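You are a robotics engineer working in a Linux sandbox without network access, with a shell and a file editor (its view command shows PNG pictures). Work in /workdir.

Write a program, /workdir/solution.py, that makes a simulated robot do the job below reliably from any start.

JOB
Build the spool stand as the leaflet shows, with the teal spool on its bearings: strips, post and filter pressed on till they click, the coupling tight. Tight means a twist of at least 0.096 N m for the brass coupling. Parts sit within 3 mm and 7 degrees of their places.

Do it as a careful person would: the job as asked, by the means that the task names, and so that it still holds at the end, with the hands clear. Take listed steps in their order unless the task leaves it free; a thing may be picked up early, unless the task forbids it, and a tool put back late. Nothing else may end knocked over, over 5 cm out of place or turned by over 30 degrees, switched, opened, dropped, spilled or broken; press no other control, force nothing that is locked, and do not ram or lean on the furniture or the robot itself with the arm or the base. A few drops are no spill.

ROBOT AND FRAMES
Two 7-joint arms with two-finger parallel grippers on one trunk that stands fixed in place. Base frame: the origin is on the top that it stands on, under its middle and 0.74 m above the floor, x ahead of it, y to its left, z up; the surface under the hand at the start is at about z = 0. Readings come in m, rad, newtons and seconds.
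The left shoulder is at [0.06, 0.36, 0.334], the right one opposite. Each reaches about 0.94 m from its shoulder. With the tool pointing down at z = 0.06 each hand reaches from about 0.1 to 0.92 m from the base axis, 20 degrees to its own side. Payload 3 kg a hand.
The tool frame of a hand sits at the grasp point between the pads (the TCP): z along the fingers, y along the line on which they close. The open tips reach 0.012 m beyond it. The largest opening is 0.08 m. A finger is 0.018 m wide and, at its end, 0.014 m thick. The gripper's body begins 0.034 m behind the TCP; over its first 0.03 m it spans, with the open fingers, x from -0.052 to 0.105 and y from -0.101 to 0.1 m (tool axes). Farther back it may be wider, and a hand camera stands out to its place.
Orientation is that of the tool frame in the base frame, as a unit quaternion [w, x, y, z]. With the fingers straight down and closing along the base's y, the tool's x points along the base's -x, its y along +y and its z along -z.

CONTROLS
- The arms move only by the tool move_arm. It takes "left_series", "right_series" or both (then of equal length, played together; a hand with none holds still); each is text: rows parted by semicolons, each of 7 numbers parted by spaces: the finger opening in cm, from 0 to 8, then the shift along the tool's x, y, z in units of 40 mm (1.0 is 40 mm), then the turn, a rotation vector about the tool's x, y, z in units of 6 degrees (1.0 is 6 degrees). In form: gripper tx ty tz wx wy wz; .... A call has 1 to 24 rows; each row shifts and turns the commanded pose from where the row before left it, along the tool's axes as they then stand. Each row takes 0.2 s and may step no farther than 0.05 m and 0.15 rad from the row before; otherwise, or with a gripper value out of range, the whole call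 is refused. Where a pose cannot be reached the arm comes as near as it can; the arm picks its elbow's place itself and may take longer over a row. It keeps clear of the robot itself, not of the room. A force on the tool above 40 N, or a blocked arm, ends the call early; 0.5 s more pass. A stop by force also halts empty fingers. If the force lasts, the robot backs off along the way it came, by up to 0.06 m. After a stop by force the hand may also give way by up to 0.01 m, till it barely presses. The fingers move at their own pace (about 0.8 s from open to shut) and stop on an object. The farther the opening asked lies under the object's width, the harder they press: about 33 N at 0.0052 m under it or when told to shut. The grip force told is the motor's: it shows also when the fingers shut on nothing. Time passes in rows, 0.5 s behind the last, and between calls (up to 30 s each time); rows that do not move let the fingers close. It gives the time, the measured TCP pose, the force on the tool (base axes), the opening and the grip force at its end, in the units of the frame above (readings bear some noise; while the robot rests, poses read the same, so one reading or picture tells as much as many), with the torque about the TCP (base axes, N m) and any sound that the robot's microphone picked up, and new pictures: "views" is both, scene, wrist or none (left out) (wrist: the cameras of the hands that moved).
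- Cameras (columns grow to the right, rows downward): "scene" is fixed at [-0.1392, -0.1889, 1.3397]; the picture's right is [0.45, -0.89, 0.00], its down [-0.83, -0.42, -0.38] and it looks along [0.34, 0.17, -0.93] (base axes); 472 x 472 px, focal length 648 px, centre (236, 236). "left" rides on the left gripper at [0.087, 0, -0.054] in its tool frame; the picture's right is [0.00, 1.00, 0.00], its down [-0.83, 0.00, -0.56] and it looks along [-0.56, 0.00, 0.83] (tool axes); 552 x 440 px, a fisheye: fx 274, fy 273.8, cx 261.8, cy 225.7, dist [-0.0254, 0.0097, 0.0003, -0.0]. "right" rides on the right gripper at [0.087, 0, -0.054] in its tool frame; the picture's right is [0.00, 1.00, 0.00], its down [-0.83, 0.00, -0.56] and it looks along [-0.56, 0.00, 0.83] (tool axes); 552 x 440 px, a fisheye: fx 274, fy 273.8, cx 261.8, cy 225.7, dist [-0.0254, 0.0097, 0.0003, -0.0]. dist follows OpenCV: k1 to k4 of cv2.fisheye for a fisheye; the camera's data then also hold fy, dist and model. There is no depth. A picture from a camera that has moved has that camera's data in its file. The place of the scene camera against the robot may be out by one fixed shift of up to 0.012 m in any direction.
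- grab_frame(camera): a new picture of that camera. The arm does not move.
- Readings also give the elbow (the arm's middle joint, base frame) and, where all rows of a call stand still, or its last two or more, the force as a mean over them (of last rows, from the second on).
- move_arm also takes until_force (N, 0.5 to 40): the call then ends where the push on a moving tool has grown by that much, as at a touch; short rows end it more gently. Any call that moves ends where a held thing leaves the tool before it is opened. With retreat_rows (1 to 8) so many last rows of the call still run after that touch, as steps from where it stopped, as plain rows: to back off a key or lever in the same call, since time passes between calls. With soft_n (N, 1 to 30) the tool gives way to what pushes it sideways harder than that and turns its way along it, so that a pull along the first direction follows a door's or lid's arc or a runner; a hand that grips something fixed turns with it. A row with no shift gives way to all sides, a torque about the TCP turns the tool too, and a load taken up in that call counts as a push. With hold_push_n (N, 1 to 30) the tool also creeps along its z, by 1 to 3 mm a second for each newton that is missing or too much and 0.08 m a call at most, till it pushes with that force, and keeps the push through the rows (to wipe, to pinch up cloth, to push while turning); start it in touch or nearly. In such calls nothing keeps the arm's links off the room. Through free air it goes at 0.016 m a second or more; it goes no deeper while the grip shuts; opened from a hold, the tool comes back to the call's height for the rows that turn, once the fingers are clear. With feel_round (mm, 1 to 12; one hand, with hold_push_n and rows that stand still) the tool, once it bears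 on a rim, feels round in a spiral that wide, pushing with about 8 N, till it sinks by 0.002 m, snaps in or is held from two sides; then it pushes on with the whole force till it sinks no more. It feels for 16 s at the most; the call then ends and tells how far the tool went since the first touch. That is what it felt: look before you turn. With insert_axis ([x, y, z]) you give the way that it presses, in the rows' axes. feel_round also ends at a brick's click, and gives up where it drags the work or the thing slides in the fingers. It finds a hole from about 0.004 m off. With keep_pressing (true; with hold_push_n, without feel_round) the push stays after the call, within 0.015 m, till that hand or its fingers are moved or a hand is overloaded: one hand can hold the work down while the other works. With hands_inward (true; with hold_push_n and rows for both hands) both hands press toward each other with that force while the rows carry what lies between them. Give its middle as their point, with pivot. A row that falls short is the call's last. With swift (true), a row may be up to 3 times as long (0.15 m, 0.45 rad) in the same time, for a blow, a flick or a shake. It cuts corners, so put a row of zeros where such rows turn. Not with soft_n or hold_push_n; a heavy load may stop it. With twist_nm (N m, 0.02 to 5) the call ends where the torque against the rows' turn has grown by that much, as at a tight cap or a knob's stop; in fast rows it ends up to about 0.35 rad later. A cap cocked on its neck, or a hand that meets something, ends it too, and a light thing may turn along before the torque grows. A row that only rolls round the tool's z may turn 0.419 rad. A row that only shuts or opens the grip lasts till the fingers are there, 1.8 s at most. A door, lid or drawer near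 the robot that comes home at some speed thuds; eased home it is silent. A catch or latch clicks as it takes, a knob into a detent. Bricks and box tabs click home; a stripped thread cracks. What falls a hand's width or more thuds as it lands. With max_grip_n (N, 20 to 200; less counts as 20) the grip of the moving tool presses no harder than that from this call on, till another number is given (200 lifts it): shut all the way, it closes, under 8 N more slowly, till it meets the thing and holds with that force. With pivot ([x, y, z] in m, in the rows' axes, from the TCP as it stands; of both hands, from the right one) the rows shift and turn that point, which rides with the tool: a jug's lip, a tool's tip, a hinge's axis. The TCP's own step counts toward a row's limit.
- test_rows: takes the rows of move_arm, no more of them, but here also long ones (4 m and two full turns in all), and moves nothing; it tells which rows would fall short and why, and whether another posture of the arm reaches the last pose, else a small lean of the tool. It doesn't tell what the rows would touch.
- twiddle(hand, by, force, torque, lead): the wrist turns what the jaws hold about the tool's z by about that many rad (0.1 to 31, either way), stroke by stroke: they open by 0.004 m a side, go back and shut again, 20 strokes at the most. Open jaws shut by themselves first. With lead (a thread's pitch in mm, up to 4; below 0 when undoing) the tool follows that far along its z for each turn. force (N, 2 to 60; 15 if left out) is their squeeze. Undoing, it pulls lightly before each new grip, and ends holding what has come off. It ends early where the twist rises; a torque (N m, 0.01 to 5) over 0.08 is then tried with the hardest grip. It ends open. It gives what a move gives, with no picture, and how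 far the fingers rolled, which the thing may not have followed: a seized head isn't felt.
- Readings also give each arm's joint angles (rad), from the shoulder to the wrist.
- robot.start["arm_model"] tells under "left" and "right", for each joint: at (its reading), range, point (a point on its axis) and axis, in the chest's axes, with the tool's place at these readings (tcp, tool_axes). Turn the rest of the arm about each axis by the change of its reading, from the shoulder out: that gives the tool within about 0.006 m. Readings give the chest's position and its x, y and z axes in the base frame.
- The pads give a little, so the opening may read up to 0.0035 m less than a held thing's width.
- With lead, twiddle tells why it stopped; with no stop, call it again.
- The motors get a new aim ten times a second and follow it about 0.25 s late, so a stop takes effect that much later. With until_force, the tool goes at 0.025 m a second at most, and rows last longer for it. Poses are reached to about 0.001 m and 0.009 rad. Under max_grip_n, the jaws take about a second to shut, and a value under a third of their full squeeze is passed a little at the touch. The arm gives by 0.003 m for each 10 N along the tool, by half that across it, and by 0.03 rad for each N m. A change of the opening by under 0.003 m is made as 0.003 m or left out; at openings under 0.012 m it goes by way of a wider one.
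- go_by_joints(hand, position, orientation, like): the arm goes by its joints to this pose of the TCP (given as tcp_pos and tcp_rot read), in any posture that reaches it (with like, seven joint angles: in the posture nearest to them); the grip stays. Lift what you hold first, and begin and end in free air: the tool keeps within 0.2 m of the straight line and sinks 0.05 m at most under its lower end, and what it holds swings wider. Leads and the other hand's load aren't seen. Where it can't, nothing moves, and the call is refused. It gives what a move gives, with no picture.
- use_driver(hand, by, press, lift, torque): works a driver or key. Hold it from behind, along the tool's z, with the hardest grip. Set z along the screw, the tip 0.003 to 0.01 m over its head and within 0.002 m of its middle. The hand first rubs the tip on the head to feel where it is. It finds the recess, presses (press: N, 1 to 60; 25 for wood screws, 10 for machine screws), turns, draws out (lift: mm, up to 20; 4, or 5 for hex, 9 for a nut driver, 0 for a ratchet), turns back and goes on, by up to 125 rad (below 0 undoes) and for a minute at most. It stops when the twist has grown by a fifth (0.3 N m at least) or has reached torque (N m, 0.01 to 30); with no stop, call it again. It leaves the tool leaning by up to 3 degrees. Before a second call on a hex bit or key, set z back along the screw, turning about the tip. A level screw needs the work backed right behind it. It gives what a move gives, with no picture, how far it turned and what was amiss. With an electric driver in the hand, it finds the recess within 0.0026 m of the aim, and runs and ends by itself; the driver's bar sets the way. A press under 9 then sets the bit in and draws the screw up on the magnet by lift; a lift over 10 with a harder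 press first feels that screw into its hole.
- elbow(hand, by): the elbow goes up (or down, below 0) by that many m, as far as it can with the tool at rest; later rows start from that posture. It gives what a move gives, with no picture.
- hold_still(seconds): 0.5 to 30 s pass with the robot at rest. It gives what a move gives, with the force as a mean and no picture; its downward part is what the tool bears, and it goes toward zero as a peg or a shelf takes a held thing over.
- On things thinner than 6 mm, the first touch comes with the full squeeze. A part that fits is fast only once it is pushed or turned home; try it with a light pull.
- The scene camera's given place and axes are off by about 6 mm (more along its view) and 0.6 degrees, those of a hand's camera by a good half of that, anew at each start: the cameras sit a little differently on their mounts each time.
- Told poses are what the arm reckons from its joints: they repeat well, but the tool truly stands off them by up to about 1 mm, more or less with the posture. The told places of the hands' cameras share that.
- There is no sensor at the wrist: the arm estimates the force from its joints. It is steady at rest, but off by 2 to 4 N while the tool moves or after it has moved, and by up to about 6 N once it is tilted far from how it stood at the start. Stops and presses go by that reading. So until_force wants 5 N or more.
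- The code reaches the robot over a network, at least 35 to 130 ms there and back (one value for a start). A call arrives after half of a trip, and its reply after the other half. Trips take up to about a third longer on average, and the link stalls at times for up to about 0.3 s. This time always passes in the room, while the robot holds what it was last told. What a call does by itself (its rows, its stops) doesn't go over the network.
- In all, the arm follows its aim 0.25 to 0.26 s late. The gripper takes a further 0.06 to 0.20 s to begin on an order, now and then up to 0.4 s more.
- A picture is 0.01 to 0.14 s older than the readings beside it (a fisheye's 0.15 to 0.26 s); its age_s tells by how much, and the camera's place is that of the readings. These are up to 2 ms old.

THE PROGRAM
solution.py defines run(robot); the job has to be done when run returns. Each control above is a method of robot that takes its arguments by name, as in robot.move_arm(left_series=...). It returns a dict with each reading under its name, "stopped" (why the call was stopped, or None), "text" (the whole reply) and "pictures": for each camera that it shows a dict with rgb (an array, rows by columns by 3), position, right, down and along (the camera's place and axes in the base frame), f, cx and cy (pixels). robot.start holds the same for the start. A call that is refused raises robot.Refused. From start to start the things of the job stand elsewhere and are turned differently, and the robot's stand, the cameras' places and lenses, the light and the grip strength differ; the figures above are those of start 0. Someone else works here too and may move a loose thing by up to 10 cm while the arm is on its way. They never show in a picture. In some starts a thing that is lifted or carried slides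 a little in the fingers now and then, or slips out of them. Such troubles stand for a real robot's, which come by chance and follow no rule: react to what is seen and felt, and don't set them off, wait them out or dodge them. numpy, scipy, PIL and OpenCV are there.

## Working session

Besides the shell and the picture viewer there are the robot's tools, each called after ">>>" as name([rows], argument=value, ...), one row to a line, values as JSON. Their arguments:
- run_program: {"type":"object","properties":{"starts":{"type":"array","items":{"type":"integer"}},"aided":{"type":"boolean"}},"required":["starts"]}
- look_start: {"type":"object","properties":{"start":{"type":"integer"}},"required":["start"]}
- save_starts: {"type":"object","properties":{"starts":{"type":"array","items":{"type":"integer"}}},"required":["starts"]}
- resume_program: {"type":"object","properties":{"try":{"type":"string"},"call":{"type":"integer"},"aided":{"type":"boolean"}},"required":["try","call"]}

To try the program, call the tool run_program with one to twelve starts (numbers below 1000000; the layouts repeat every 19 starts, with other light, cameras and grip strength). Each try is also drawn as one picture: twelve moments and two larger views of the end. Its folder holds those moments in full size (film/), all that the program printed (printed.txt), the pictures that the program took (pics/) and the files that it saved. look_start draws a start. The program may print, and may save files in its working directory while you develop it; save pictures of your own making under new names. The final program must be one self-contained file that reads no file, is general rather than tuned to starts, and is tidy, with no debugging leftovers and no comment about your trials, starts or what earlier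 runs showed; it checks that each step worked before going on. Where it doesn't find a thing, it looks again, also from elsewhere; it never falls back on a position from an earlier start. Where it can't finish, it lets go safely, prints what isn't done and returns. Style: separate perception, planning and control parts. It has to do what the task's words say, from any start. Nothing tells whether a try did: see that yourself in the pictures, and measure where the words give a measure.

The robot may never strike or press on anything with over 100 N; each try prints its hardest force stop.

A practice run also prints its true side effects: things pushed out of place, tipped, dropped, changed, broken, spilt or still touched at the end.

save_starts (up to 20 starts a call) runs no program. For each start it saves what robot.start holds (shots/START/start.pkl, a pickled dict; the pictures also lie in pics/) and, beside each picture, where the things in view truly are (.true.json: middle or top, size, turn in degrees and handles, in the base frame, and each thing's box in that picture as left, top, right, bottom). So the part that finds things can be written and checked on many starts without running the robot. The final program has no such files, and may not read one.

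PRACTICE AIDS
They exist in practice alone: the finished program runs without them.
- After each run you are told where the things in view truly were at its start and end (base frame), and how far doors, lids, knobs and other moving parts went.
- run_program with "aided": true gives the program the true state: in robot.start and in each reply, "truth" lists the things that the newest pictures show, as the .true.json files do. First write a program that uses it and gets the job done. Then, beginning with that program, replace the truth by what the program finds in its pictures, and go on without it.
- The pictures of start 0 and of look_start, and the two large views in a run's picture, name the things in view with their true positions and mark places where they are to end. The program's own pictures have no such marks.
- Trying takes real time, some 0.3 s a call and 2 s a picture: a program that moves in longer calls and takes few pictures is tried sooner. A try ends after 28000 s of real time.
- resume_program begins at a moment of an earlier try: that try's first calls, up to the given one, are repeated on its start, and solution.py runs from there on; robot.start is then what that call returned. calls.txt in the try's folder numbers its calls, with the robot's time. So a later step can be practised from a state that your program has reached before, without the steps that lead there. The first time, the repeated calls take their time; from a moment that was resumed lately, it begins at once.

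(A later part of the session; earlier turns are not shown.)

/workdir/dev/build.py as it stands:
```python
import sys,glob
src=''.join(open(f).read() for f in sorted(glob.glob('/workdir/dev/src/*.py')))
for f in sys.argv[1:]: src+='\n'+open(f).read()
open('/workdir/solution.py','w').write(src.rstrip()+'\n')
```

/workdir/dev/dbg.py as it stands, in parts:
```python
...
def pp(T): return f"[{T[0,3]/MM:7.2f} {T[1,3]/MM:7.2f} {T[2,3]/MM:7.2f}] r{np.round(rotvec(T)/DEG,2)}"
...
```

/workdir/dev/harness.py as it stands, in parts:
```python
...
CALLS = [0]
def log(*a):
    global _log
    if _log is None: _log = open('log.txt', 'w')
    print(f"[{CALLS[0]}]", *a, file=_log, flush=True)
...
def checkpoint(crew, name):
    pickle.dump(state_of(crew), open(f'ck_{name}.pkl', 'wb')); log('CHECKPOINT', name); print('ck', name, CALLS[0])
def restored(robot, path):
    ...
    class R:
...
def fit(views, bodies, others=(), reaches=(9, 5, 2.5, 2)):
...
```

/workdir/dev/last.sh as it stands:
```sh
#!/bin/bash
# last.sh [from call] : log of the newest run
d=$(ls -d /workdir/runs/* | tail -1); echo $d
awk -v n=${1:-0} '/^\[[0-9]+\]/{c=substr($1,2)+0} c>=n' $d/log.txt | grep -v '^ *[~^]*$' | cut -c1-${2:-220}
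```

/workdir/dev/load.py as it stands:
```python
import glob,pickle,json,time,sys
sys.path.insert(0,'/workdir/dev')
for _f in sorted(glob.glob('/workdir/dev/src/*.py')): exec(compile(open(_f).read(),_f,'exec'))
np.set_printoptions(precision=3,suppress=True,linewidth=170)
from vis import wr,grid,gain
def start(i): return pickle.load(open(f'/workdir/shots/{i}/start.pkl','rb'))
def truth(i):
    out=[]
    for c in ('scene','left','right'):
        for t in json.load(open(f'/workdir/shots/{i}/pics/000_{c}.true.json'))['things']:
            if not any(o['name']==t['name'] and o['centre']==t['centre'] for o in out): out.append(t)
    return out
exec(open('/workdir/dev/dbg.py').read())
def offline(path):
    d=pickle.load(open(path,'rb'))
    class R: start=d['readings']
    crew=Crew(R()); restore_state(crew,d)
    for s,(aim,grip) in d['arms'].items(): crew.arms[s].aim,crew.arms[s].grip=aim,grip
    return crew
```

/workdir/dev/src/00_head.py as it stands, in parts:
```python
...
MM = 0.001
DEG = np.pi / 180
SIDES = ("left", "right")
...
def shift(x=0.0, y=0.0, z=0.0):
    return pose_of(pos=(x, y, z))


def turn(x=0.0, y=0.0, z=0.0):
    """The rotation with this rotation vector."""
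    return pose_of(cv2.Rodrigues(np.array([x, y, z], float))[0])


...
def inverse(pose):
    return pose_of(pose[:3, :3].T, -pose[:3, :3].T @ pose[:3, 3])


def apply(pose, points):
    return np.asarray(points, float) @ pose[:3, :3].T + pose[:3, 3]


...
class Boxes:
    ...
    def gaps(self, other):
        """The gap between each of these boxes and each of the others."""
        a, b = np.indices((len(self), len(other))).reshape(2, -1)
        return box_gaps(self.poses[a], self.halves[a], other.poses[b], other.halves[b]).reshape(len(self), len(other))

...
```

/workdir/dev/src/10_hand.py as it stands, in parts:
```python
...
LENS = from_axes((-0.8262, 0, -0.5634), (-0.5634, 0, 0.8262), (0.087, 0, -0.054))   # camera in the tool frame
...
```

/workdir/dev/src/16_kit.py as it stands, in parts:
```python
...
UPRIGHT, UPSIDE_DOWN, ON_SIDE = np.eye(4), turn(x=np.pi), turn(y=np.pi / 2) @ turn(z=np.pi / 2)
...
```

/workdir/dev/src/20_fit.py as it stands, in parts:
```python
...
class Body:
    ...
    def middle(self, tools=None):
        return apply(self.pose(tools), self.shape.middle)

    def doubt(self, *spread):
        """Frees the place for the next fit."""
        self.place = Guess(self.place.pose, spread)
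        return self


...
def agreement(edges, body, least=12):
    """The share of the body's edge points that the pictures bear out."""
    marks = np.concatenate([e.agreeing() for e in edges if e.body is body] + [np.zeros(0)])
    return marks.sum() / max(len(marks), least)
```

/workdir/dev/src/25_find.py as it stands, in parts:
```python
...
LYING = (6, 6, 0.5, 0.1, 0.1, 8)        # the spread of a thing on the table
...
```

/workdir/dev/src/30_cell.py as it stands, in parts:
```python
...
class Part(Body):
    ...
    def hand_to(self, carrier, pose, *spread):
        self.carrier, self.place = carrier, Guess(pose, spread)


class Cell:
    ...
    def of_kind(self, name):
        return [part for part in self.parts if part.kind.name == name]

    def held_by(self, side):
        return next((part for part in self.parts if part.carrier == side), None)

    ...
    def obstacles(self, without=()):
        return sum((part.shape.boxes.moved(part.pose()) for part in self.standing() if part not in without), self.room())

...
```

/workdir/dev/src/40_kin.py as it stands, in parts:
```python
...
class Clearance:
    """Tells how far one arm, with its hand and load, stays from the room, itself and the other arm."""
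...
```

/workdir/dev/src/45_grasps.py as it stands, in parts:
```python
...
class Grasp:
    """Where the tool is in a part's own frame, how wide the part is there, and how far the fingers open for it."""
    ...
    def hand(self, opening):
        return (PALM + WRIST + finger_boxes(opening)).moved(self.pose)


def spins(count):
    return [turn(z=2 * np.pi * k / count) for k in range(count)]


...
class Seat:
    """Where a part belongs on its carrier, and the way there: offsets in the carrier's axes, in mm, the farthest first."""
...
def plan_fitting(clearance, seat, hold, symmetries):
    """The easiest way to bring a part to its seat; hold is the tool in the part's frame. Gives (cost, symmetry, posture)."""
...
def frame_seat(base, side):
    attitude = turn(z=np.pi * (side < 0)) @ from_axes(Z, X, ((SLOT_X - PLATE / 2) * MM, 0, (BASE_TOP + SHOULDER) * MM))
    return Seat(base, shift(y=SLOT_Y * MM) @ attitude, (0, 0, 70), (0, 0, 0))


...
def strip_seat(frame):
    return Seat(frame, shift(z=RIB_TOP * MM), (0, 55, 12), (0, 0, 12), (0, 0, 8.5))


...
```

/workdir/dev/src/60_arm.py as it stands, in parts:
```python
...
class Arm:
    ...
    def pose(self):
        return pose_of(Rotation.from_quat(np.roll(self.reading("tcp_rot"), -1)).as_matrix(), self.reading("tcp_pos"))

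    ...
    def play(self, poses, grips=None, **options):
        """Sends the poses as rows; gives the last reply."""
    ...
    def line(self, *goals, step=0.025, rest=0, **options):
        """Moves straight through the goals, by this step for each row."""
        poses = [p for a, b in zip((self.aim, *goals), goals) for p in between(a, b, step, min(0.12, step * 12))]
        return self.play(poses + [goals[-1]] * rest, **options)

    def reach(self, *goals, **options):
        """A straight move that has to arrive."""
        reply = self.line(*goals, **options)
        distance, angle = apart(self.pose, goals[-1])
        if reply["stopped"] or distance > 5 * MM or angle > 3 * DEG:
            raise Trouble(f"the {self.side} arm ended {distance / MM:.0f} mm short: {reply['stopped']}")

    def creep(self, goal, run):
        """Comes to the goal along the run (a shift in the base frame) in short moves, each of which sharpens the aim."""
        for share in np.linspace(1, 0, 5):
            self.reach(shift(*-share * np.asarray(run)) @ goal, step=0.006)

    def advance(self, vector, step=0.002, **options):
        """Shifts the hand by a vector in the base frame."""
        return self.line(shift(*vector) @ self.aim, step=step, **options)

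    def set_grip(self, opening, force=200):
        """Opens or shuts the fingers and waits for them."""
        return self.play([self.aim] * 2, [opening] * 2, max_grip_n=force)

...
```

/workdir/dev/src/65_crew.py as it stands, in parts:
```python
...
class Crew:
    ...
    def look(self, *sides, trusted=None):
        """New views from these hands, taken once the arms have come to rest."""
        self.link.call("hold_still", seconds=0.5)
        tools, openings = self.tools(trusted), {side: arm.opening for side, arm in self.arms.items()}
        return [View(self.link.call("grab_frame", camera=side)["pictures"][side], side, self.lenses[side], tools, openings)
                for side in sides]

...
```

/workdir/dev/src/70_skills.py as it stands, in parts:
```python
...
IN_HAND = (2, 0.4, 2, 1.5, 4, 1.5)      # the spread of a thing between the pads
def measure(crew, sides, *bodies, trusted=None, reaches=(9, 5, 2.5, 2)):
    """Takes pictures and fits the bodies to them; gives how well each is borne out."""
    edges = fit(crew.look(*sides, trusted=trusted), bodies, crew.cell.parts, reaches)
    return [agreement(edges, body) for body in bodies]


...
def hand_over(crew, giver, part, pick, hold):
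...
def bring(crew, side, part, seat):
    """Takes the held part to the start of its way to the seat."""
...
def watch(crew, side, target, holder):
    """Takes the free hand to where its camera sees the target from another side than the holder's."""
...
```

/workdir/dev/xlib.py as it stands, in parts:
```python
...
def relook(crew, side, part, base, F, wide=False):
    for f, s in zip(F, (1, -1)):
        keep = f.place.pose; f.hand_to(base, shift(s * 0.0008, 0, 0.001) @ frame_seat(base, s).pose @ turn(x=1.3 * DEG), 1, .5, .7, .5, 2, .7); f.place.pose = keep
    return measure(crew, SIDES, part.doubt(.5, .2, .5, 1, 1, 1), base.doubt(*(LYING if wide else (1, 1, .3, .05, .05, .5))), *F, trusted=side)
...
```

>>> resume_program(try="030_start15", call=492)

```text
start 15: the program ran to its end; ended at 715 s after 93 calls; force stops 0; side effects: rs cheek is still touched; picture: runs/032_start15/film.png
truly, at the start (base frame, m): white stand base middle [0.246, 0.004, 0.007], turned 96.0 degrees; blue side frame middle [0.435, -0.091, 0.012], turned -44.0 degrees; blue side frame middle [0.308, 0.157, 0.012], turned -87.0 degrees; ball bearing middle [0.189, -0.129, 0.015], turned -73.0 degrees; ball bearing middle [0.229, -0.117, 0.015], turned -73.0 degrees; ball bearing middle [0.27, -0.105, 0.015], turned -73.0 degrees; ball bearing middle [0.31, -0.093, 0.015], turned -73.0 degrees; teal filament spool middle [0.333, -0.261, 0.084], turned -10.0 degrees; yellow cover strip middle [0.381, 0.131, 0.005], turned -88.0 degrees; yellow cover strip middle [0.467, 0.1, 0.005], turned -76.0 degrees; blue guide post middle [0.238, 0.302, 0.01], turned -96.0 degrees; brass coupling middle [0.461, 0.241, 0.009], turned 46.0 degrees; pink dust filter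 middle [0.23, 0.144, 0.011], turned 8.0 degrees; leaflet middle [0.62, -0.055, 0.133], turned -91.0 degrees; blue radio module middle [0.425, -0.395, 0.007], turned -90.0 degrees; green motor driver middle [0.415, -0.45, 0.011], turned -90.0 degrees
truly, at the end (base frame, m): white stand base middle [0.245, -0.001, 0.007], turned 96.0 degrees; blue side frame middle [0.274, -0.023, 0.027], turned 6.0 degrees; blue side frame middle [0.269, 0.027, 0.027], turned -174.0 degrees; ball bearing middle [0.319, -0.024, 0.037], turned -179.0 degrees; ball bearing middle [0.23, -0.031, 0.037], turned -180.0 degrees; ball bearing middle [0.223, 0.031, 0.037], turned -3.0 degrees; ball bearing middle [0.313, 0.04, 0.037], turned -174.0 degrees; teal filament spool middle [0.333, -0.261, 0.084], turned -10.0 degrees; yellow cover strip middle [0.266, 0.052, 0.037], turned -174.0 degrees; yellow cover strip middle [0.467, 0.1, 0.005], turned -76.0 degrees; blue guide post middle [0.238, 0.302, 0.01], turned -96.0 degrees; brass coupling middle [0.461, 0.241, 0.009], turned 46.0 degrees; pink dust filter middle [0.23, 0.144, 0.011], turned 8.0 degrees; grey bearing holder middle [0.249, -0.111, 0.008], turned -73.0 degrees; leaflet middle [0.62, -0.055, 0.133], turned -91.0 degrees; grey spool chock middle [0.333, -0.261, 0.011], turned -100.0 degrees
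```

```bash
cd /workdir; dev/last.sh | grep -E "RESULT|Trouble|Error"; sed -n 488,494p runs/030_start15/calls.txt | cut -c1-150
```

```text
[507] RESULT 0.3 0 0 0 [   0.26    0.22    7.15] [   0.44    0.02    4.76] then [   0.16   -0.70    4.70] r[ 0.52  0.34 -0.16] lean -2.0 base moved -0.2
[522] RESULT 0.3 9 0 0.8 [  -0.70    0.19    7.07] [   0.50    0.37    2.18] then [   0.37   -0.00    5.11] r[ 8.23  0.34 -0.04] lean -0.5 base moved -2.4
[538] RESULT 0.3 3 3 0 [  -0.01    0.34   10.03] [  -0.69    0.20    4.33] then [  -0.09   -0.82    5.66] r[5.04 3.42 0.04] lean -0.2 base moved 0.0
[554] RESULT 0.3 3 3 0.8 [   0.43    0.13   10.28] [   0.32    1.83    4.67] then [  -0.28   -0.41    5.95] r[ 6.57  2.93 -0.29] lean 1.1 base moved 0.5
[570] RESULT 0.3 3 -3 0.8 [   0.25    0.15    9.53] [  -0.54    0.97    3.77] then [  -0.26   -0.32    4.98] r[ 4.61 -2.07  0.02] lean 0.2 base moved 0.0
[585] RESULT 0.3 9 0 1.2 [  -0.20    0.12    7.29] [  -0.14   -0.12    2.57] then [  -0.15    0.88    5.79] r[ 6.91  0.62 -0.1 ] lean -2.3 base moved -3.4
488 590.9 s move_arm
489 593.6 s go_by_joints
490 594.4 s move_arm
491 595.5 s hold_still
492 595.6 s grab_frame
493 595.7 s grab_frame
494 596.9 s move_arm
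```

```bash
cd /workdir; cat > dev/x1.py <<'E'
@guarded
def run(robot, box):
    crew = box['crew'] = restored(robot, '/workdir/runs/031_start15/ck_flat.pkl')
    cell = crew.cell; F = cell.of_kind('frame')
    frame = max(F, key=lambda f: f.middle()[1]); side = 'left'; arm = crew.arms[side]; part = cell.held_by(side)
    seat = Seat(frame, shift(z=0.018), (0, 0, 50), (0, 0, 0))
    def rel(): return pp(inverse(seat.at()) @ arm.pose @ part.place.pose)
    for x, y, roll in ((0, 0, 5), (0, 0, 9), (0, 0.6, 9), (0, -0.6, 9), (0, 0.7, 0), (0, -0.7, 0), (0, 1.2, 0), (0, -1.2, 0), (0.7, 0, 0), (-0.7, 0, 0), (1.2, 0, 0), (-1.2, 0, 0)):
        at = lambda z: seat.at((x * MM, y * MM, z * MM)) @ turn(x=roll * DEG) @ inverse(part.place.pose)
        arm.reach(at(11)); measure(crew, SIDES, part.doubt(*IN_HAND), frame.doubt(*LYING), trusted=side)
        arm.creep(at(7), (0, 0, -0.003)); f0 = arm.force; out = []; a = rel(); was = frame.pose()
        for z in np.arange(5.5, 0.9, -0.9):
            arm.line(at(z)); arm.aim = at(z)
            out.append(f"{(inverse(seat.at()) @ arm.pose @ part.place.pose)[2, 3] / MM:.1f}:{(arm.force - f0)[2]:.0f}")
        b = rel()
        measure(crew, SIDES, part.doubt(*IN_HAND), frame.doubt(*LYING), trusted=side)
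        log('RESULT', x, y, roll, a[:16], b[:16], *out, 'seen', rel(), 'moved', pp(inverse(was) @ frame.pose())[:16])
E
python3 dev/build.py dev/harness.py dev/xlib.py dev/x1.py
```

```text
(no output)
```

>>> resume_program(try="031_start15", call=74)

```text
start 15: the program ran to its end; ended at 244 s after 216 calls; force stops 0; side effects: rs cheek is still touched; picture: runs/033_start15/film.png
truly, at the start (base frame, m): white stand base middle [0.246, 0.004, 0.007], turned 96.0 degrees; blue side frame middle [0.435, -0.091, 0.012], turned -44.0 degrees; blue side frame middle [0.308, 0.157, 0.012], turned -87.0 degrees; ball bearing middle [0.189, -0.129, 0.015], turned -73.0 degrees; ball bearing middle [0.229, -0.117, 0.015], turned -73.0 degrees; ball bearing middle [0.27, -0.105, 0.015], turned -73.0 degrees; ball bearing middle [0.31, -0.093, 0.015], turned -73.0 degrees; teal filament spool middle [0.333, -0.261, 0.084], turned -10.0 degrees; yellow cover strip middle [0.381, 0.131, 0.005], turned -88.0 degrees; yellow cover strip middle [0.467, 0.1, 0.005], turned -76.0 degrees; blue guide post middle [0.238, 0.302, 0.01], turned -96.0 degrees; brass coupling middle [0.461, 0.241, 0.009], turned 46.0 degrees; pink dust filter middle [0.23, 0.144, 0.011], turned 8.0 degrees; leaflet middle [0.62, -0.055, 0.133], turned -91.0 degrees; blue radio module middle [0.425, -0.395, 0.007], turned -90.0 degrees; green motor driver middle [0.415, -0.45, 0.011], turned -90.0 degrees
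truly, at the end (base frame, m): white stand base middle [0.246, 0.004, 0.007], turned 96.0 degrees; blue side frame middle [0.435, -0.091, 0.012], turned -44.0 degrees; blue side frame middle [0.306, 0.159, 0.012], turned -82.0 degrees; ball bearing middle [0.189, -0.129, 0.015], turned -73.0 degrees; ball bearing middle [0.229, -0.117, 0.015], turned -73.0 degrees; ball bearing middle [0.27, -0.105, 0.015], turned -73.0 degrees; ball bearing middle [0.31, -0.093, 0.015], turned -73.0 degrees; teal filament spool middle [0.333, -0.261, 0.084], turned -10.0 degrees; yellow cover strip middle [0.316, 0.16, 0.024], turned -82.0 degrees; yellow cover strip middle [0.467, 0.1, 0.005], turned -76.0 degrees; blue guide post middle [0.238, 0.302, 0.01], turned -96.0 degrees; brass coupling middle [0.461, 0.241, 0.009], turned 46.0 degrees; pink dust filter middle [0.23, 0.144, 0.011], turned 8.0 degrees; leaflet middle [0.62, -0.055, 0.133], turned -91.0 degrees; grey bearing holder middle [0.249, -0.111, 0.008], turned -73.0 degrees; grey spool chock middle [0.333, -0.261, 0.011], turned -100.0 degrees
```

```bash
cd /workdir; dev/last.sh 0 250 | grep -E "RESULT|Trouble|Error"
```

```text
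[92] RESULT 0 0 5 [   0.35    0.07 [  -0.21   -0.87 5.6:0 4.3:1 3.3:4 3.2:4 2.8:8 2.3:9 seen [  -0.22   -0.73    1.28] r[ 4.31 -0.01  0.17] moved [  -0.17   -0.31
[110] RESULT 0 0 9 [   0.18    0.38 [  -0.11   -0.91 5.3:0 5.0:6 3.1:7 3.1:7 2.0:8 1.6:10 seen [  -0.05   -0.89    1.09] r[ 8.27 -0.28 -0.34] moved [  -0.07   -0.12
[128] RESULT 0 0.6 9 [   0.11    0.82 [  -0.29    0.59 5.0:-1 4.8:6 4.3:6 3.8:6 2.7:7 1.9:9 seen [  -0.03   -0.95    1.15] r[8.19 0.3  0.14] moved [  -0.33    1.47
[146] RESULT 0 -0.6 9 [  -0.15   -0.71 [  -0.22   -0.18 5.6:0 4.7:0 4.3:7 3.5:8 3.0:8 1.9:11 seen [  -0.14   -1.16    1.24] r[ 8.37 -0.02 -0.16] moved [  -0.19    0.70
[164] RESULT 0 0.7 0 [  -0.10    0.65 [   0.08    0.63 5.3:1 4.4:1 3.3:1 2.1:1 2.3:1 1.3:1 seen [   0.15   -0.47    1.50] r[-0.38 -0.1  -0.44] moved [  -0.17    1.19
[182] RESULT 0 -0.7 0 [  -0.01   -0.53 [   0.00   -0.71 4.9:0 3.8:1 3.9:1 2.7:1 1.9:1 0.9:1 seen [   0.11   -0.46    0.74] r[ 0.12 -0.3  -0.27] moved [  -0.07   -0.38
[200] RESULT 0 1.2 0 [   0.19    1.38 [   0.31    1.36 5.5:0 4.5:1 4.2:4 4.0:7 4.0:7 3.6:10 seen [   0.08    0.79    3.15] r[-0.03 -1.69  0.88] moved [   0.50    0.12
[218] RESULT 0 -1.2 0 [  -0.06   -1.36 [  -0.15   -1.16 5.3:0 4.3:1 3.4:1 3.5:0 2.1:1 1.1:1 seen [   0.19   -0.56    1.06] r[-0.25 -0.03 -0.5 ] moved [  -0.29   -0.60
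[236] RESULT 0.7 0 0 [   1.44   -0.20 [   0.56   -0.05 6.2:0 5.1:0 4.2:1 3.0:1 1.5:1 1.7:1 seen [   0.14   -0.34    1.61] r[-0.5  -0.41 -0.28] moved [   0.44    0.29
[254] RESULT -0.7 0 0 [  -0.90   -0.11 [  -0.24   -0.30 5.4:0 4.3:0 3.2:0 3.3:0 2.2:0 0.9:0 seen [   0.17   -0.49    1.08] r[-0.15  0.07 -0.35] moved [  -0.29    0.16
[272] RESULT 1.2 0 0 [   1.39   -0.03 [   0.95   -0.18 5.6:0 4.7:-0 3.2:-0 3.4:-0 2.0:-0 0.9:-0 seen [   0.19   -0.48    0.71] r[-0.53 -0.05 -0.32] moved [   0.82    0.25
[290] RESULT -1.2 0 0 [  -1.26   -0.15 [  -1.42   -0.05 5.6:-0 4.3:-0 3.3:0 2.2:0 2.3:0 0.8:0 seen [   0.06   -0.28    0.63] r[ 0.03 -0.19 -0.31] moved [  -1.49    0.12
```

```bash
cd /workdir
cat > dev/x1.py <<'E'
@guarded
def run(robot, box):
    crew = box['crew'] = restored(robot, '/workdir/runs/030_start15/ck_watched.pkl')
    cell = crew.cell; base = cell.of_kind('base')[0]; F = cell.of_kind('frame')
    side = 'right'; part = cell.held_by(side); arm = crew.arms[side]
    seat = strip_seat(F[0])
    for y, roll, z1 in ((0, 4, 2.8), (0, 2, 2.8), (0, 5.5, 2.8), (0, 0, 2.8), (0, 3, 1.5)):
        at = lambda y, z: seat.at((0, y * MM, z * MM)) @ turn(x=roll * DEG) @ inverse(part.place.pose)
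        arm.reach(at(y, 12), step=0.012)
        relook(crew, side, part, base, F, True); R = F[0].pose()[:3, :3]; n = R[:, 2]
        arm.creep(at(y, 7), -0.003 * n); a = pp(inverse(seat.at()) @ arm.pose @ part.place.pose)
        arm.line(at(y, z1), step=0.001); b = pp(inverse(seat.at()) @ arm.pose @ part.place.pose)
        was = base.pose()
        relook(crew, side, part, base, F, True)
        log('RESULT', y, roll, a[:25], b[:25], 'then', pp(inverse(seat.at()) @ arm.pose @ part.place.pose), 'lean', np.round(F[0].pose()[2, 2] / DEG, 1), 'base moved', np.round((base.pose() - was)[:3, 3] @ n / MM, 1))
        hold = part.place.pose; rel = inverse(F[0].pose()) @ arm.pose @ hold
        there = shift(*0.0022 * n) @ arm.aim
        arm.play([there] * 2, [0.0125] * 2)
        arm.line(shift(z=0.008) @ there, step=0.002)
        part.hand_to(F[0], rel, .3, .3, 2, 4, 2, .3)
        edges = fit(crew.look(*SIDES, trusted=side), [part, base.doubt(*LYING), *F], cell.parts)
        log('RESULT  released', agreement(edges, part), pp(inverse(seat.pose) @ part.place.pose), 'lean', np.round(F[0].pose()[2, 2] / DEG, 1))
        if agreement(edges, part) < 0.6: break
        g = part.pose() @ inverse(hold)
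        arm.line(shift(*0.0012 * n) @ g, step=0.002); arm.set_grip(0); part.hand_to(side, hold, *IN_HAND)
        arm.advance(0.008 * n); measure(crew, SIDES, part, trusted=side)
E
python3 dev/build.py dev/harness.py dev/xlib.py dev/x1.py
```

```text
(no output)
```

>>> resume_program(try="030_start15", call=492)

```text
start 15: the program ran to its end; ended at 629 s after 42 calls; force stops 0; side effects: none; picture: runs/034_start15/film.png
truly, at the start (base frame, m): white stand base middle [0.246, 0.004, 0.007], turned 96.0 degrees; blue side frame middle [0.435, -0.091, 0.012], turned -44.0 degrees; blue side frame middle [0.308, 0.157, 0.012], turned -87.0 degrees; ball bearing middle [0.189, -0.129, 0.015], turned -73.0 degrees; ball bearing middle [0.229, -0.117, 0.015], turned -73.0 degrees; ball bearing middle [0.27, -0.105, 0.015], turned -73.0 degrees; ball bearing middle [0.31, -0.093, 0.015], turned -73.0 degrees; teal filament spool middle [0.333, -0.261, 0.084], turned -10.0 degrees; yellow cover strip middle [0.381, 0.131, 0.005], turned -88.0 degrees; yellow cover strip middle [0.467, 0.1, 0.005], turned -76.0 degrees; blue guide post middle [0.238, 0.302, 0.01], turned -96.0 degrees; brass coupling middle [0.461, 0.241, 0.009], turned 46.0 degrees; pink dust filter middle [0.23, 0.144, 0.011], turned 8.0 degrees; leaflet middle [0.62, -0.055, 0.133], turned -91.0 degrees; blue radio module middle [0.425, -0.395, 0.007], turned -90.0 degrees; green motor driver middle [0.415, -0.45, 0.011], turned -90.0 degrees
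truly, at the end (base frame, m): white stand base middle [0.246, 0.003, 0.007], turned 96.0 degrees; blue side frame middle [0.275, -0.019, 0.027], turned 6.0 degrees; blue side frame middle [0.269, 0.031, 0.027], turned -174.0 degrees; ball bearing middle [0.32, -0.019, 0.037], turned -178.0 degrees; ball bearing middle [0.23, -0.026, 0.037], turned -178.0 degrees; ball bearing middle [0.224, 0.029, 0.037], turned 1.0 degrees; ball bearing middle [0.313, 0.039, 0.037], turned -175.0 degrees; teal filament spool middle [0.333, -0.261, 0.084], turned -10.0 degrees; yellow cover strip middle [0.266, 0.067, 0.012], turned -174.0 degrees; yellow cover strip middle [0.467, 0.1, 0.005], turned -76.0 degrees; blue guide post middle [0.238, 0.302, 0.01], turned -96.0 degrees; brass coupling middle [0.461, 0.241, 0.009], turned 46.0 degrees; pink dust filter middle [0.23, 0.144, 0.011], turned 8.0 degrees; grey bearing holder middle [0.249, -0.111, 0.008], turned -73.0 degrees; leaflet middle [0.62, -0.055, 0.133], turned -91.0 degrees; grey spool chock middle [0.333, -0.261, 0.011], turned -100.0 degrees
```

```bash
cd /workdir; dev/last.sh 0 250 | grep -E "RESULT|Trouble|Error|heard"
```

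```text
[506] RESULT 0 4 [  -0.13   -0.16    7.40] [  -0.10   -0.12    2.60] then [   0.09   -0.29    3.45] r[2.82 0.93 0.01] lean -2.5 base moved -0.9
[511] RESULT  released 0.6024844720496895 [   0.15   -0.42    6.85] r[ 0.36  3.69 -0.06] lean -2.4
[530] RESULT 0 2 [   0.40    0.03    6.59] [   0.46   -0.29    3.28] then [   0.14   -0.49    3.40] r[ 1.82 -0.29  0.04] lean -2.4 base moved -0.1
[535] RESULT  released 0.13043478260869565 [   0.16   -0.49    2.15] r[-0.18  0.16  0.04] lean -2.0
```

```bash
cd /workdir; python3 - <<'E'
p='dev/x1.py'; s=open(p).read()
s=s.replace("((0, 4, 2.8), (0, 2, 2.8), (0, 5.5, 2.8), (0, 0, 2.8), (0, 3, 1.5))","((0, 4, 2.5), (0, 5, 2.5), (0, 3, 2.5), (0, 4, 2.5), (0, 2, 2.5), (0, 0, 2.5))")
s=s.replace("""        there = shift(*0.0022 * n) @ arm.aim
        arm.play([there] * 2, [0.0125] * 2)
""","""        arm.set_grip(0.0122)
        there = shift(*0.001 * n) @ arm.aim
        part.hand_to(F[0], rel, .3, .3, 2, 4, 2, .3)
        edges = fit(crew.look(*SIDES, trusted=side), [part, base.doubt(*LYING), *F], cell.parts)
        log('RESULT  opened', agreement(edges, part), pp(inverse(seat.pose) @ part.place.pose), 'lean', np.round(F[0].pose()[2, 2] / DEG, 1))
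        arm.line(there)
""")
s=s.replace("< 0.6: break","< 0.7: break")
open(p,'w').write(s)
E
python3 dev/build.py dev/harness.py dev/xlib.py dev/x1.py
```

```text
(no output)
```

>>> resume_program(try="030_start15", call=492)

```text
start 15: the program ran to its end; ended at 612 s after 22 calls; force stops 0; side effects: none; picture: runs/035_start15/film.png
truly, at the start (base frame, m): white stand base middle [0.246, 0.004, 0.007], turned 96.0 degrees; blue side frame middle [0.435, -0.091, 0.012], turned -44.0 degrees; blue side frame middle [0.308, 0.157, 0.012], turned -87.0 degrees; ball bearing middle [0.189, -0.129, 0.015], turned -73.0 degrees; ball bearing middle [0.229, -0.117, 0.015], turned -73.0 degrees; ball bearing middle [0.27, -0.105, 0.015], turned -73.0 degrees; ball bearing middle [0.31, -0.093, 0.015], turned -73.0 degrees; teal filament spool middle [0.333, -0.261, 0.084], turned -10.0 degrees; yellow cover strip middle [0.381, 0.131, 0.005], turned -88.0 degrees; yellow cover strip middle [0.467, 0.1, 0.005], turned -76.0 degrees; blue guide post middle [0.238, 0.302, 0.01], turned -96.0 degrees; brass coupling middle [0.461, 0.241, 0.009], turned 46.0 degrees; pink dust filter middle [0.23, 0.144, 0.011], turned 8.0 degrees; leaflet middle [0.62, -0.055, 0.133], turned -91.0 degrees; blue radio module middle [0.425, -0.395, 0.007], turned -90.0 degrees; green motor driver middle [0.415, -0.45, 0.011], turned -90.0 degrees
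truly, at the end (base frame, m): white stand base middle [0.246, 0.003, 0.007], turned 96.0 degrees; blue side frame middle [0.275, -0.019, 0.027], turned 6.0 degrees; blue side frame middle [0.269, 0.03, 0.027], turned -174.0 degrees; ball bearing middle [0.32, -0.019, 0.037], turned -178.0 degrees; ball bearing middle [0.23, -0.027, 0.037], turned -178.0 degrees; ball bearing middle [0.224, 0.028, 0.037], turned 4.0 degrees; ball bearing middle [0.313, 0.037, 0.037], turned -174.0 degrees; teal filament spool middle [0.333, -0.261, 0.084], turned -10.0 degrees; yellow cover strip middle [0.267, 0.048, 0.028], turned -174.0 degrees; yellow cover strip middle [0.467, 0.1, 0.005], turned -76.0 degrees; blue guide post middle [0.238, 0.302, 0.01], turned -96.0 degrees; brass coupling middle [0.461, 0.241, 0.009], turned 46.0 degrees; pink dust filter middle [0.23, 0.144, 0.011], turned 8.0 degrees; grey bearing holder middle [0.249, -0.111, 0.008], turned -73.0 degrees; leaflet middle [0.62, -0.055, 0.133], turned -91.0 degrees; grey spool chock middle [0.333, -0.261, 0.011], turned -100.0 degrees
```

```bash
cd /workdir; dev/last.sh 0 250 | grep -E "RESULT|Trouble|Error|heard"
```

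```text
[506] RESULT 0 4 [   0.63   -0.01    7.14] [  -0.01   -0.06    2.56] then [   0.11   -0.38    4.12] r[ 3.77  0.55 -0.  ] lean -2.2 base moved -1.6
[510] RESULT  opened 0.2847222222222222 [   0.12   -0.38    6.21] r[4.63 0.34 0.01] lean -1.0
[515] RESULT  released 0.2875 [   0.12   -0.38    6.40] r[-0.02 -0.15 -0.01] lean -0.9
```

```bash
cd /workdir
cat > dev/t1.py <<'E'
exec(open('dev/load.py').read())
for cam,tilt in ((1,-17),(1,-10),(1,0),(-1,17),(-1,10)):
    hold=Grasp((-39.5,8.6,4.5),-Y,cam*X,9,tilt,7)
    print('hold',cam,tilt,np.round(apply(hold.pose@LENS,(0,0,0))/MM))
    for pc in (1,-1):
      for px in (10,20,30,40):
        row=[]
        for pt in (0,-15,-25,-32) if pc>0 else (15,25,35,45):
            p=Grasp((px,0,1.2),-Z,pc*X,28,pt); g=p.hand(p.opening).gaps(hold.hand(hold.opening))
            row.append(f"{pt}:{g.min()/MM:5.1f}")
        print('   ',pc,px,*row)
E
python3 dev/t1.py
```

```text
hold 1 -17 [63. 49.  4.]
    1 10 0:-24.2 -15:-10.8 -25: -7.8 -32: -3.1
    1 20 0:-14.6 -15: -7.7 -25:  0.6 -32:  2.3
    1 30 0:-10.2 -15:  1.8 -25:  2.3 -32:  2.3
    1 40 0: -0.6 -15:  2.3 -25:  3.0 -32:  0.3
    -1 10 15:-10.8 25: -7.8 35: -0.6 45: -0.6
    -1 20 15: -7.7 25:  0.6 35:  2.3 45: -0.6
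    -1 30 15:  1.8 25:  2.3 35:  3.3 45: -0.6
    -1 40 15:  2.3 25:  3.0 35: -0.9 45: -3.5
hold 1 -10 [58. 60.  4.]
    1 10 0:-12.8 -15: -5.5 -25:  3.1 -32:  7.9
    1 20 0: -8.0 -15:  4.3 -25: 10.1 -32:  7.9
    1 30 0:  1.8 -15: 10.1 -25: 10.1 -32:  7.9
    1 40 0:  6.7 -15: 10.1 -25:  8.4 -32:  7.9
    -1 10 15: -5.5 25:  3.1 35:  6.1 45: -0.6
    -1 20 15:  4.3 25: 10.1 35:  6.1 45: -0.6
    -1 30 15: 10.1 25: 10.1 35:  6.1 45: -0.6
    -1 40 15: 10.1 25:  8.4 35:  6.1 45:  2.2
hold 1 0 [47. 75.  4.]
    1 10 0: -1.5 -15: 11.1 -25: 11.7 -32:  7.9
    1 20 0:  6.7 -15: 16.3 -25: 11.7 -32:  7.9
    1 30 0:  6.7 -15: 16.3 -25: 11.7 -32:  7.9
    1 40 0: 11.5 -15: 16.3 -25: 13.7 -32: 12.5
    -1 10 15: 11.1 25: 11.7 35:  6.1 45: -0.6
    -1 20 15: 16.3 25: 11.7 35:  6.1 45: -0.6
    -1 30 15: 16.3 25: 11.7 35:  6.3 45:  4.0
    -1 40 15: 16.3 25: 13.7 35: 12.1 45: 11.1
hold -1 17 [-103.  100.    4.]
    1 10 0:-24.2 -15:-10.8 -25: -7.8 -32: -3.1
    1 20 0:-14.6 -15: -7.7 -25:  0.6 -32:  2.3
    1 30 0:-10.2 -15:  1.8 -25:  2.3 -32:  2.3
    1 40 0: -0.6 -15:  2.3 -25:  3.6 -32:  8.6
    -1 10 15:-10.8 25: -7.8 35: -0.6 45:  2.3
    -1 20 15: -7.7 25:  0.6 35:  2.3 45:  2.3
    -1 30 15:  1.8 25:  2.3 35:  3.3 45:  9.5
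    -1 40 15:  2.3 25:  3.6 35: 11.1 45: 18.8
hold -1 10 [-114.   90.    4.]
    1 10 0:-12.8 -15: -5.5 -25:  3.1 -32:  9.1
    1 20 0: -8.0 -15:  4.3 -25: 10.1 -32: 10.1
    1 30 0:  1.8 -15: 10.1 -25: 10.1 -32: 11.8
    1 40 0:  6.7 -15: 10.1 -25: 15.6 -32: 21.6
    -1 10 15: -5.5 25:  3.1 35: 10.1 45: 10.1
    -1 20 15:  4.3 25: 10.1 35: 10.1 45: 12.8
    -1 30 15: 10.1 25: 10.1 35: 14.2 45: 17.5
    -1 40 15: 10.1 25: 15.6 35: 23.3 45: 25.7
```

```bash
cd /workdir; python3 - <<'E'
import pickle
d=pickle.load(open('runs/022_start15/fits/0456_left.pkl','rb'))['state']; pickle.dump(d,open('runs/022_start15/ck_spicked.pkl','wb')); print(d['calls'])
E
sed -n 450,456p runs/022_start15/calls.txt
cat > dev/x1.py <<'E'
@guarded
def run(robot, box):
    crew = box['crew'] = restored(robot, '/workdir/runs/022_start15/ck_spicked.pkl'); CALLS[0] = 453
    cell = crew.cell; base = cell.of_kind('base')[0]; F = cell.of_kind('frame')
    for f, s in zip(F, (1, -1)): f.hand_to(base, frame_seat(base, s).pose, 0, 0)
    part = cell.held_by('left'); side = 'right'; arm = crew.arms[side]
    seat = strip_seat(F[0])
    tool = inverse(part.place.pose); s = np.sign(tool[0, 3])
    log('pick', pp(tool))
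    options = []
    for sym in spins(2):
        t = sym @ tool; s = np.sign(t[0, 3])
        hold = Grasp((-s * 38.5, 9.5, 4.5), -Y, s * X, 9, -10, 7)
        plan = plan_fitting(Clearance(crew.kinematics[side], hold.opening, cell.obstacles()), seat, hold.pose, [UPRIGHT])
        log(s, plan and plan[0])
        if plan: options.append((plan[0], sym, hold))
    _, sym, hold = min(options, key=lambda o: o[0])
    part.hand_to('left', inverse(sym @ tool), *IN_HAND)
    pick = Grasp((0, 0, 0), -Z, X, 28); pick.pose = sym @ tool
    hand_over(crew, 'left', part, pick, hold)
    bring(crew, side, part, seat)
    at = lambda y, z: seat.at((0, y * MM, z * MM)) @ inverse(part.place.pose)
    measure(crew, [side], base.doubt(*LYING), trusted=side)
    arm.reach(at(20, 14), step=0.012); measure(crew, [side], base.doubt(*LYING), trusted=side)
    arm.reach(at(0, 14), step=0.012)
    crew.arms['left'].set_grip(0.08)
    log('watch', watch(crew, 'left', seat.at()[:3, 3], side))
    relook(crew, side, part, base, F)
    checkpoint(crew, 'watched')
E
python3 dev/build.py dev/harness.py dev/xlib.py dev/x1.py
```

```text
456
450 548.1 s move_arm
451 549.1 s move_arm
452 550.2 s hold_still
453 550.3 s grab_frame
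454 551.8 s move_arm
455 553.2 s move_arm
456 554.4 s move_arm
```

>>> resume_program(try="022_start15", call=453)

```text
start 15: the program ran to its end; ended at 550 s after 0 calls; force stops 0; side effects: rs cheek is still touched; picture: runs/036_start15/film.png
truly, at the start (base frame, m): white stand base middle [0.246, 0.004, 0.007], turned 96.0 degrees; blue side frame middle [0.435, -0.091, 0.012], turned -44.0 degrees; blue side frame middle [0.308, 0.157, 0.012], turned -87.0 degrees; ball bearing middle [0.189, -0.129, 0.015], turned -73.0 degrees; ball bearing middle [0.229, -0.117, 0.015], turned -73.0 degrees; ball bearing middle [0.27, -0.105, 0.015], turned -73.0 degrees; ball bearing middle [0.31, -0.093, 0.015], turned -73.0 degrees; teal filament spool middle [0.333, -0.261, 0.084], turned -10.0 degrees; yellow cover strip middle [0.381, 0.131, 0.005], turned -88.0 degrees; yellow cover strip middle [0.467, 0.1, 0.005], turned -76.0 degrees; blue guide post middle [0.238, 0.302, 0.01], turned -96.0 degrees; brass coupling middle [0.461, 0.241, 0.009], turned 46.0 degrees; pink dust filter middle [0.23, 0.144, 0.011], turned 8.0 degrees; leaflet middle [0.62, -0.055, 0.133], turned -91.0 degrees; blue radio module middle [0.425, -0.395, 0.007], turned -90.0 degrees; green motor driver middle [0.415, -0.45, 0.011], turned -90.0 degrees
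truly, at the end (base frame, m): white stand base middle [0.246, 0.005, 0.007], turned 96.0 degrees; blue side frame middle [0.274, -0.017, 0.027], turned 6.0 degrees; blue side frame middle [0.269, 0.033, 0.027], turned -174.0 degrees; ball bearing middle [0.32, -0.017, 0.037], turned -178.0 degrees; ball bearing middle [0.23, -0.025, 0.037], turned -177.0 degrees; ball bearing middle [0.224, 0.03, 0.037], turned 0.0 degrees; ball bearing middle [0.313, 0.04, 0.037], turned -174.0 degrees; teal filament spool middle [0.333, -0.261, 0.084], turned -10.0 degrees; yellow cover strip middle [0.381, 0.13, 0.069], turned -87.0 degrees; yellow cover strip middle [0.467, 0.1, 0.005], turned -76.0 degrees; blue guide post middle [0.238, 0.302, 0.01], turned -96.0 degrees; brass coupling middle [0.461, 0.241, 0.009], turned 46.0 degrees; pink dust filter middle [0.23, 0.144, 0.011], turned 8.0 degrees; grey bearing holder middle [0.249, -0.111, 0.008], turned -73.0 degrees; grey spool chock middle [0.333, -0.261, 0.011], turned -100.0 degrees; leaflet middle [0.62, -0.055, 0.133], turned -91.0 degrees
failed: min() iterable argument is empty
ck fail 453
```

```bash
cd /workdir; dev/last.sh 0 150 | grep -vE "move |go_b "
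```

```text
/workdir/runs/036_start15
[453] pick [ -46.69   -0.05   15.82] r[  0.64 148.05   0.11]
[453] -1.0 None
[453] 1.0 None
[453] Traceback (most recent call last):
  File "solution.py", line 1662, in run
    body(robot, box)
  File "solution.py", line 1762, in run
    _, sym, hold = min(options, key=lambda o: o[0])
ValueError: min() iterable argument is empty
[453] CHECKPOINT fail
```

```bash
cd /workdir; sed -i 's/(0, 55, 12), (0, 0, 12), (0, 0, 8.5))/(0, 55, 15), (0, 0, 15))/' dev/src/45_grasps.py; python3 dev/build.py dev/harness.py dev/xlib.py dev/x1.py
```

```text
(no output)
```

>>> resume_program(try="022_start15", call=453)

```text
start 15: the program ran to its end; ended at 550 s after 0 calls; force stops 0; side effects: rs cheek is still touched; picture: runs/037_start15/film.png
truly, at the start (base frame, m): white stand base middle [0.246, 0.004, 0.007], turned 96.0 degrees; blue side frame middle [0.435, -0.091, 0.012], turned -44.0 degrees; blue side frame middle [0.308, 0.157, 0.012], turned -87.0 degrees; ball bearing middle [0.189, -0.129, 0.015], turned -73.0 degrees; ball bearing middle [0.229, -0.117, 0.015], turned -73.0 degrees; ball bearing middle [0.27, -0.105, 0.015], turned -73.0 degrees; ball bearing middle [0.31, -0.093, 0.015], turned -73.0 degrees; teal filament spool middle [0.333, -0.261, 0.084], turned -10.0 degrees; yellow cover strip middle [0.381, 0.131, 0.005], turned -88.0 degrees; yellow cover strip middle [0.467, 0.1, 0.005], turned -76.0 degrees; blue guide post middle [0.238, 0.302, 0.01], turned -96.0 degrees; brass coupling middle [0.461, 0.241, 0.009], turned 46.0 degrees; pink dust filter middle [0.23, 0.144, 0.011], turned 8.0 degrees; leaflet middle [0.62, -0.055, 0.133], turned -91.0 degrees; blue radio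 module middle [0.425, -0.395, 0.007], turned -90.0 degrees; green motor driver middle [0.415, -0.45, 0.011], turned -90.0 degrees
truly, at the end (base frame, m): white stand base middle [0.246, 0.005, 0.007], turned 96.0 degrees; blue side frame middle [0.274, -0.017, 0.027], turned 6.0 degrees; blue side frame middle [0.269, 0.033, 0.027], turned -174.0 degrees; ball bearing middle [0.32, -0.017, 0.037], turned -178.0 degrees; ball bearing middle [0.23, -0.025, 0.037], turned -177.0 degrees; ball bearing middle [0.224, 0.03, 0.037], turned 0.0 degrees; ball bearing middle [0.313, 0.04, 0.037], turned -174.0 degrees; teal filament spool middle [0.333, -0.261, 0.084], turned -10.0 degrees; yellow cover strip middle [0.381, 0.13, 0.069], turned -87.0 degrees; yellow cover strip middle [0.467, 0.1, 0.005], turned -76.0 degrees; blue guide post middle [0.238, 0.302, 0.01], turned -96.0 degrees; brass coupling middle [0.461, 0.241, 0.009], turned 46.0 degrees; pink dust filter middle [0.23, 0.144, 0.011], turned 8.0 degrees; grey bearing holder middle [0.249, -0.111, 0.008], turned -73.0 degrees; grey spool chock middle [0.333, -0.261, 0.011], turned -100.0 degrees; leaflet middle [0.62, -0.055, 0.133], turned -91.0 degrees
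failed: min() iterable argument is empty
ck fail 453
```

```bash
cd /workdir; dev/last.sh 0 150 | grep -vE "move |go_b "
```

```text
/workdir/runs/037_start15
[453] pick [ -46.69   -0.05   15.82] r[  0.64 148.05   0.11]
[453] -1.0 None
[453] 1.0 None
[453] Traceback (most recent call last):
  File "solution.py", line 1662, in run
    body(robot, box)
  File "solution.py", line 1762, in run
    _, sym, hold = min(options, key=lambda o: o[0])
ValueError: min() iterable argument is empty
[453] CHECKPOINT fail
```

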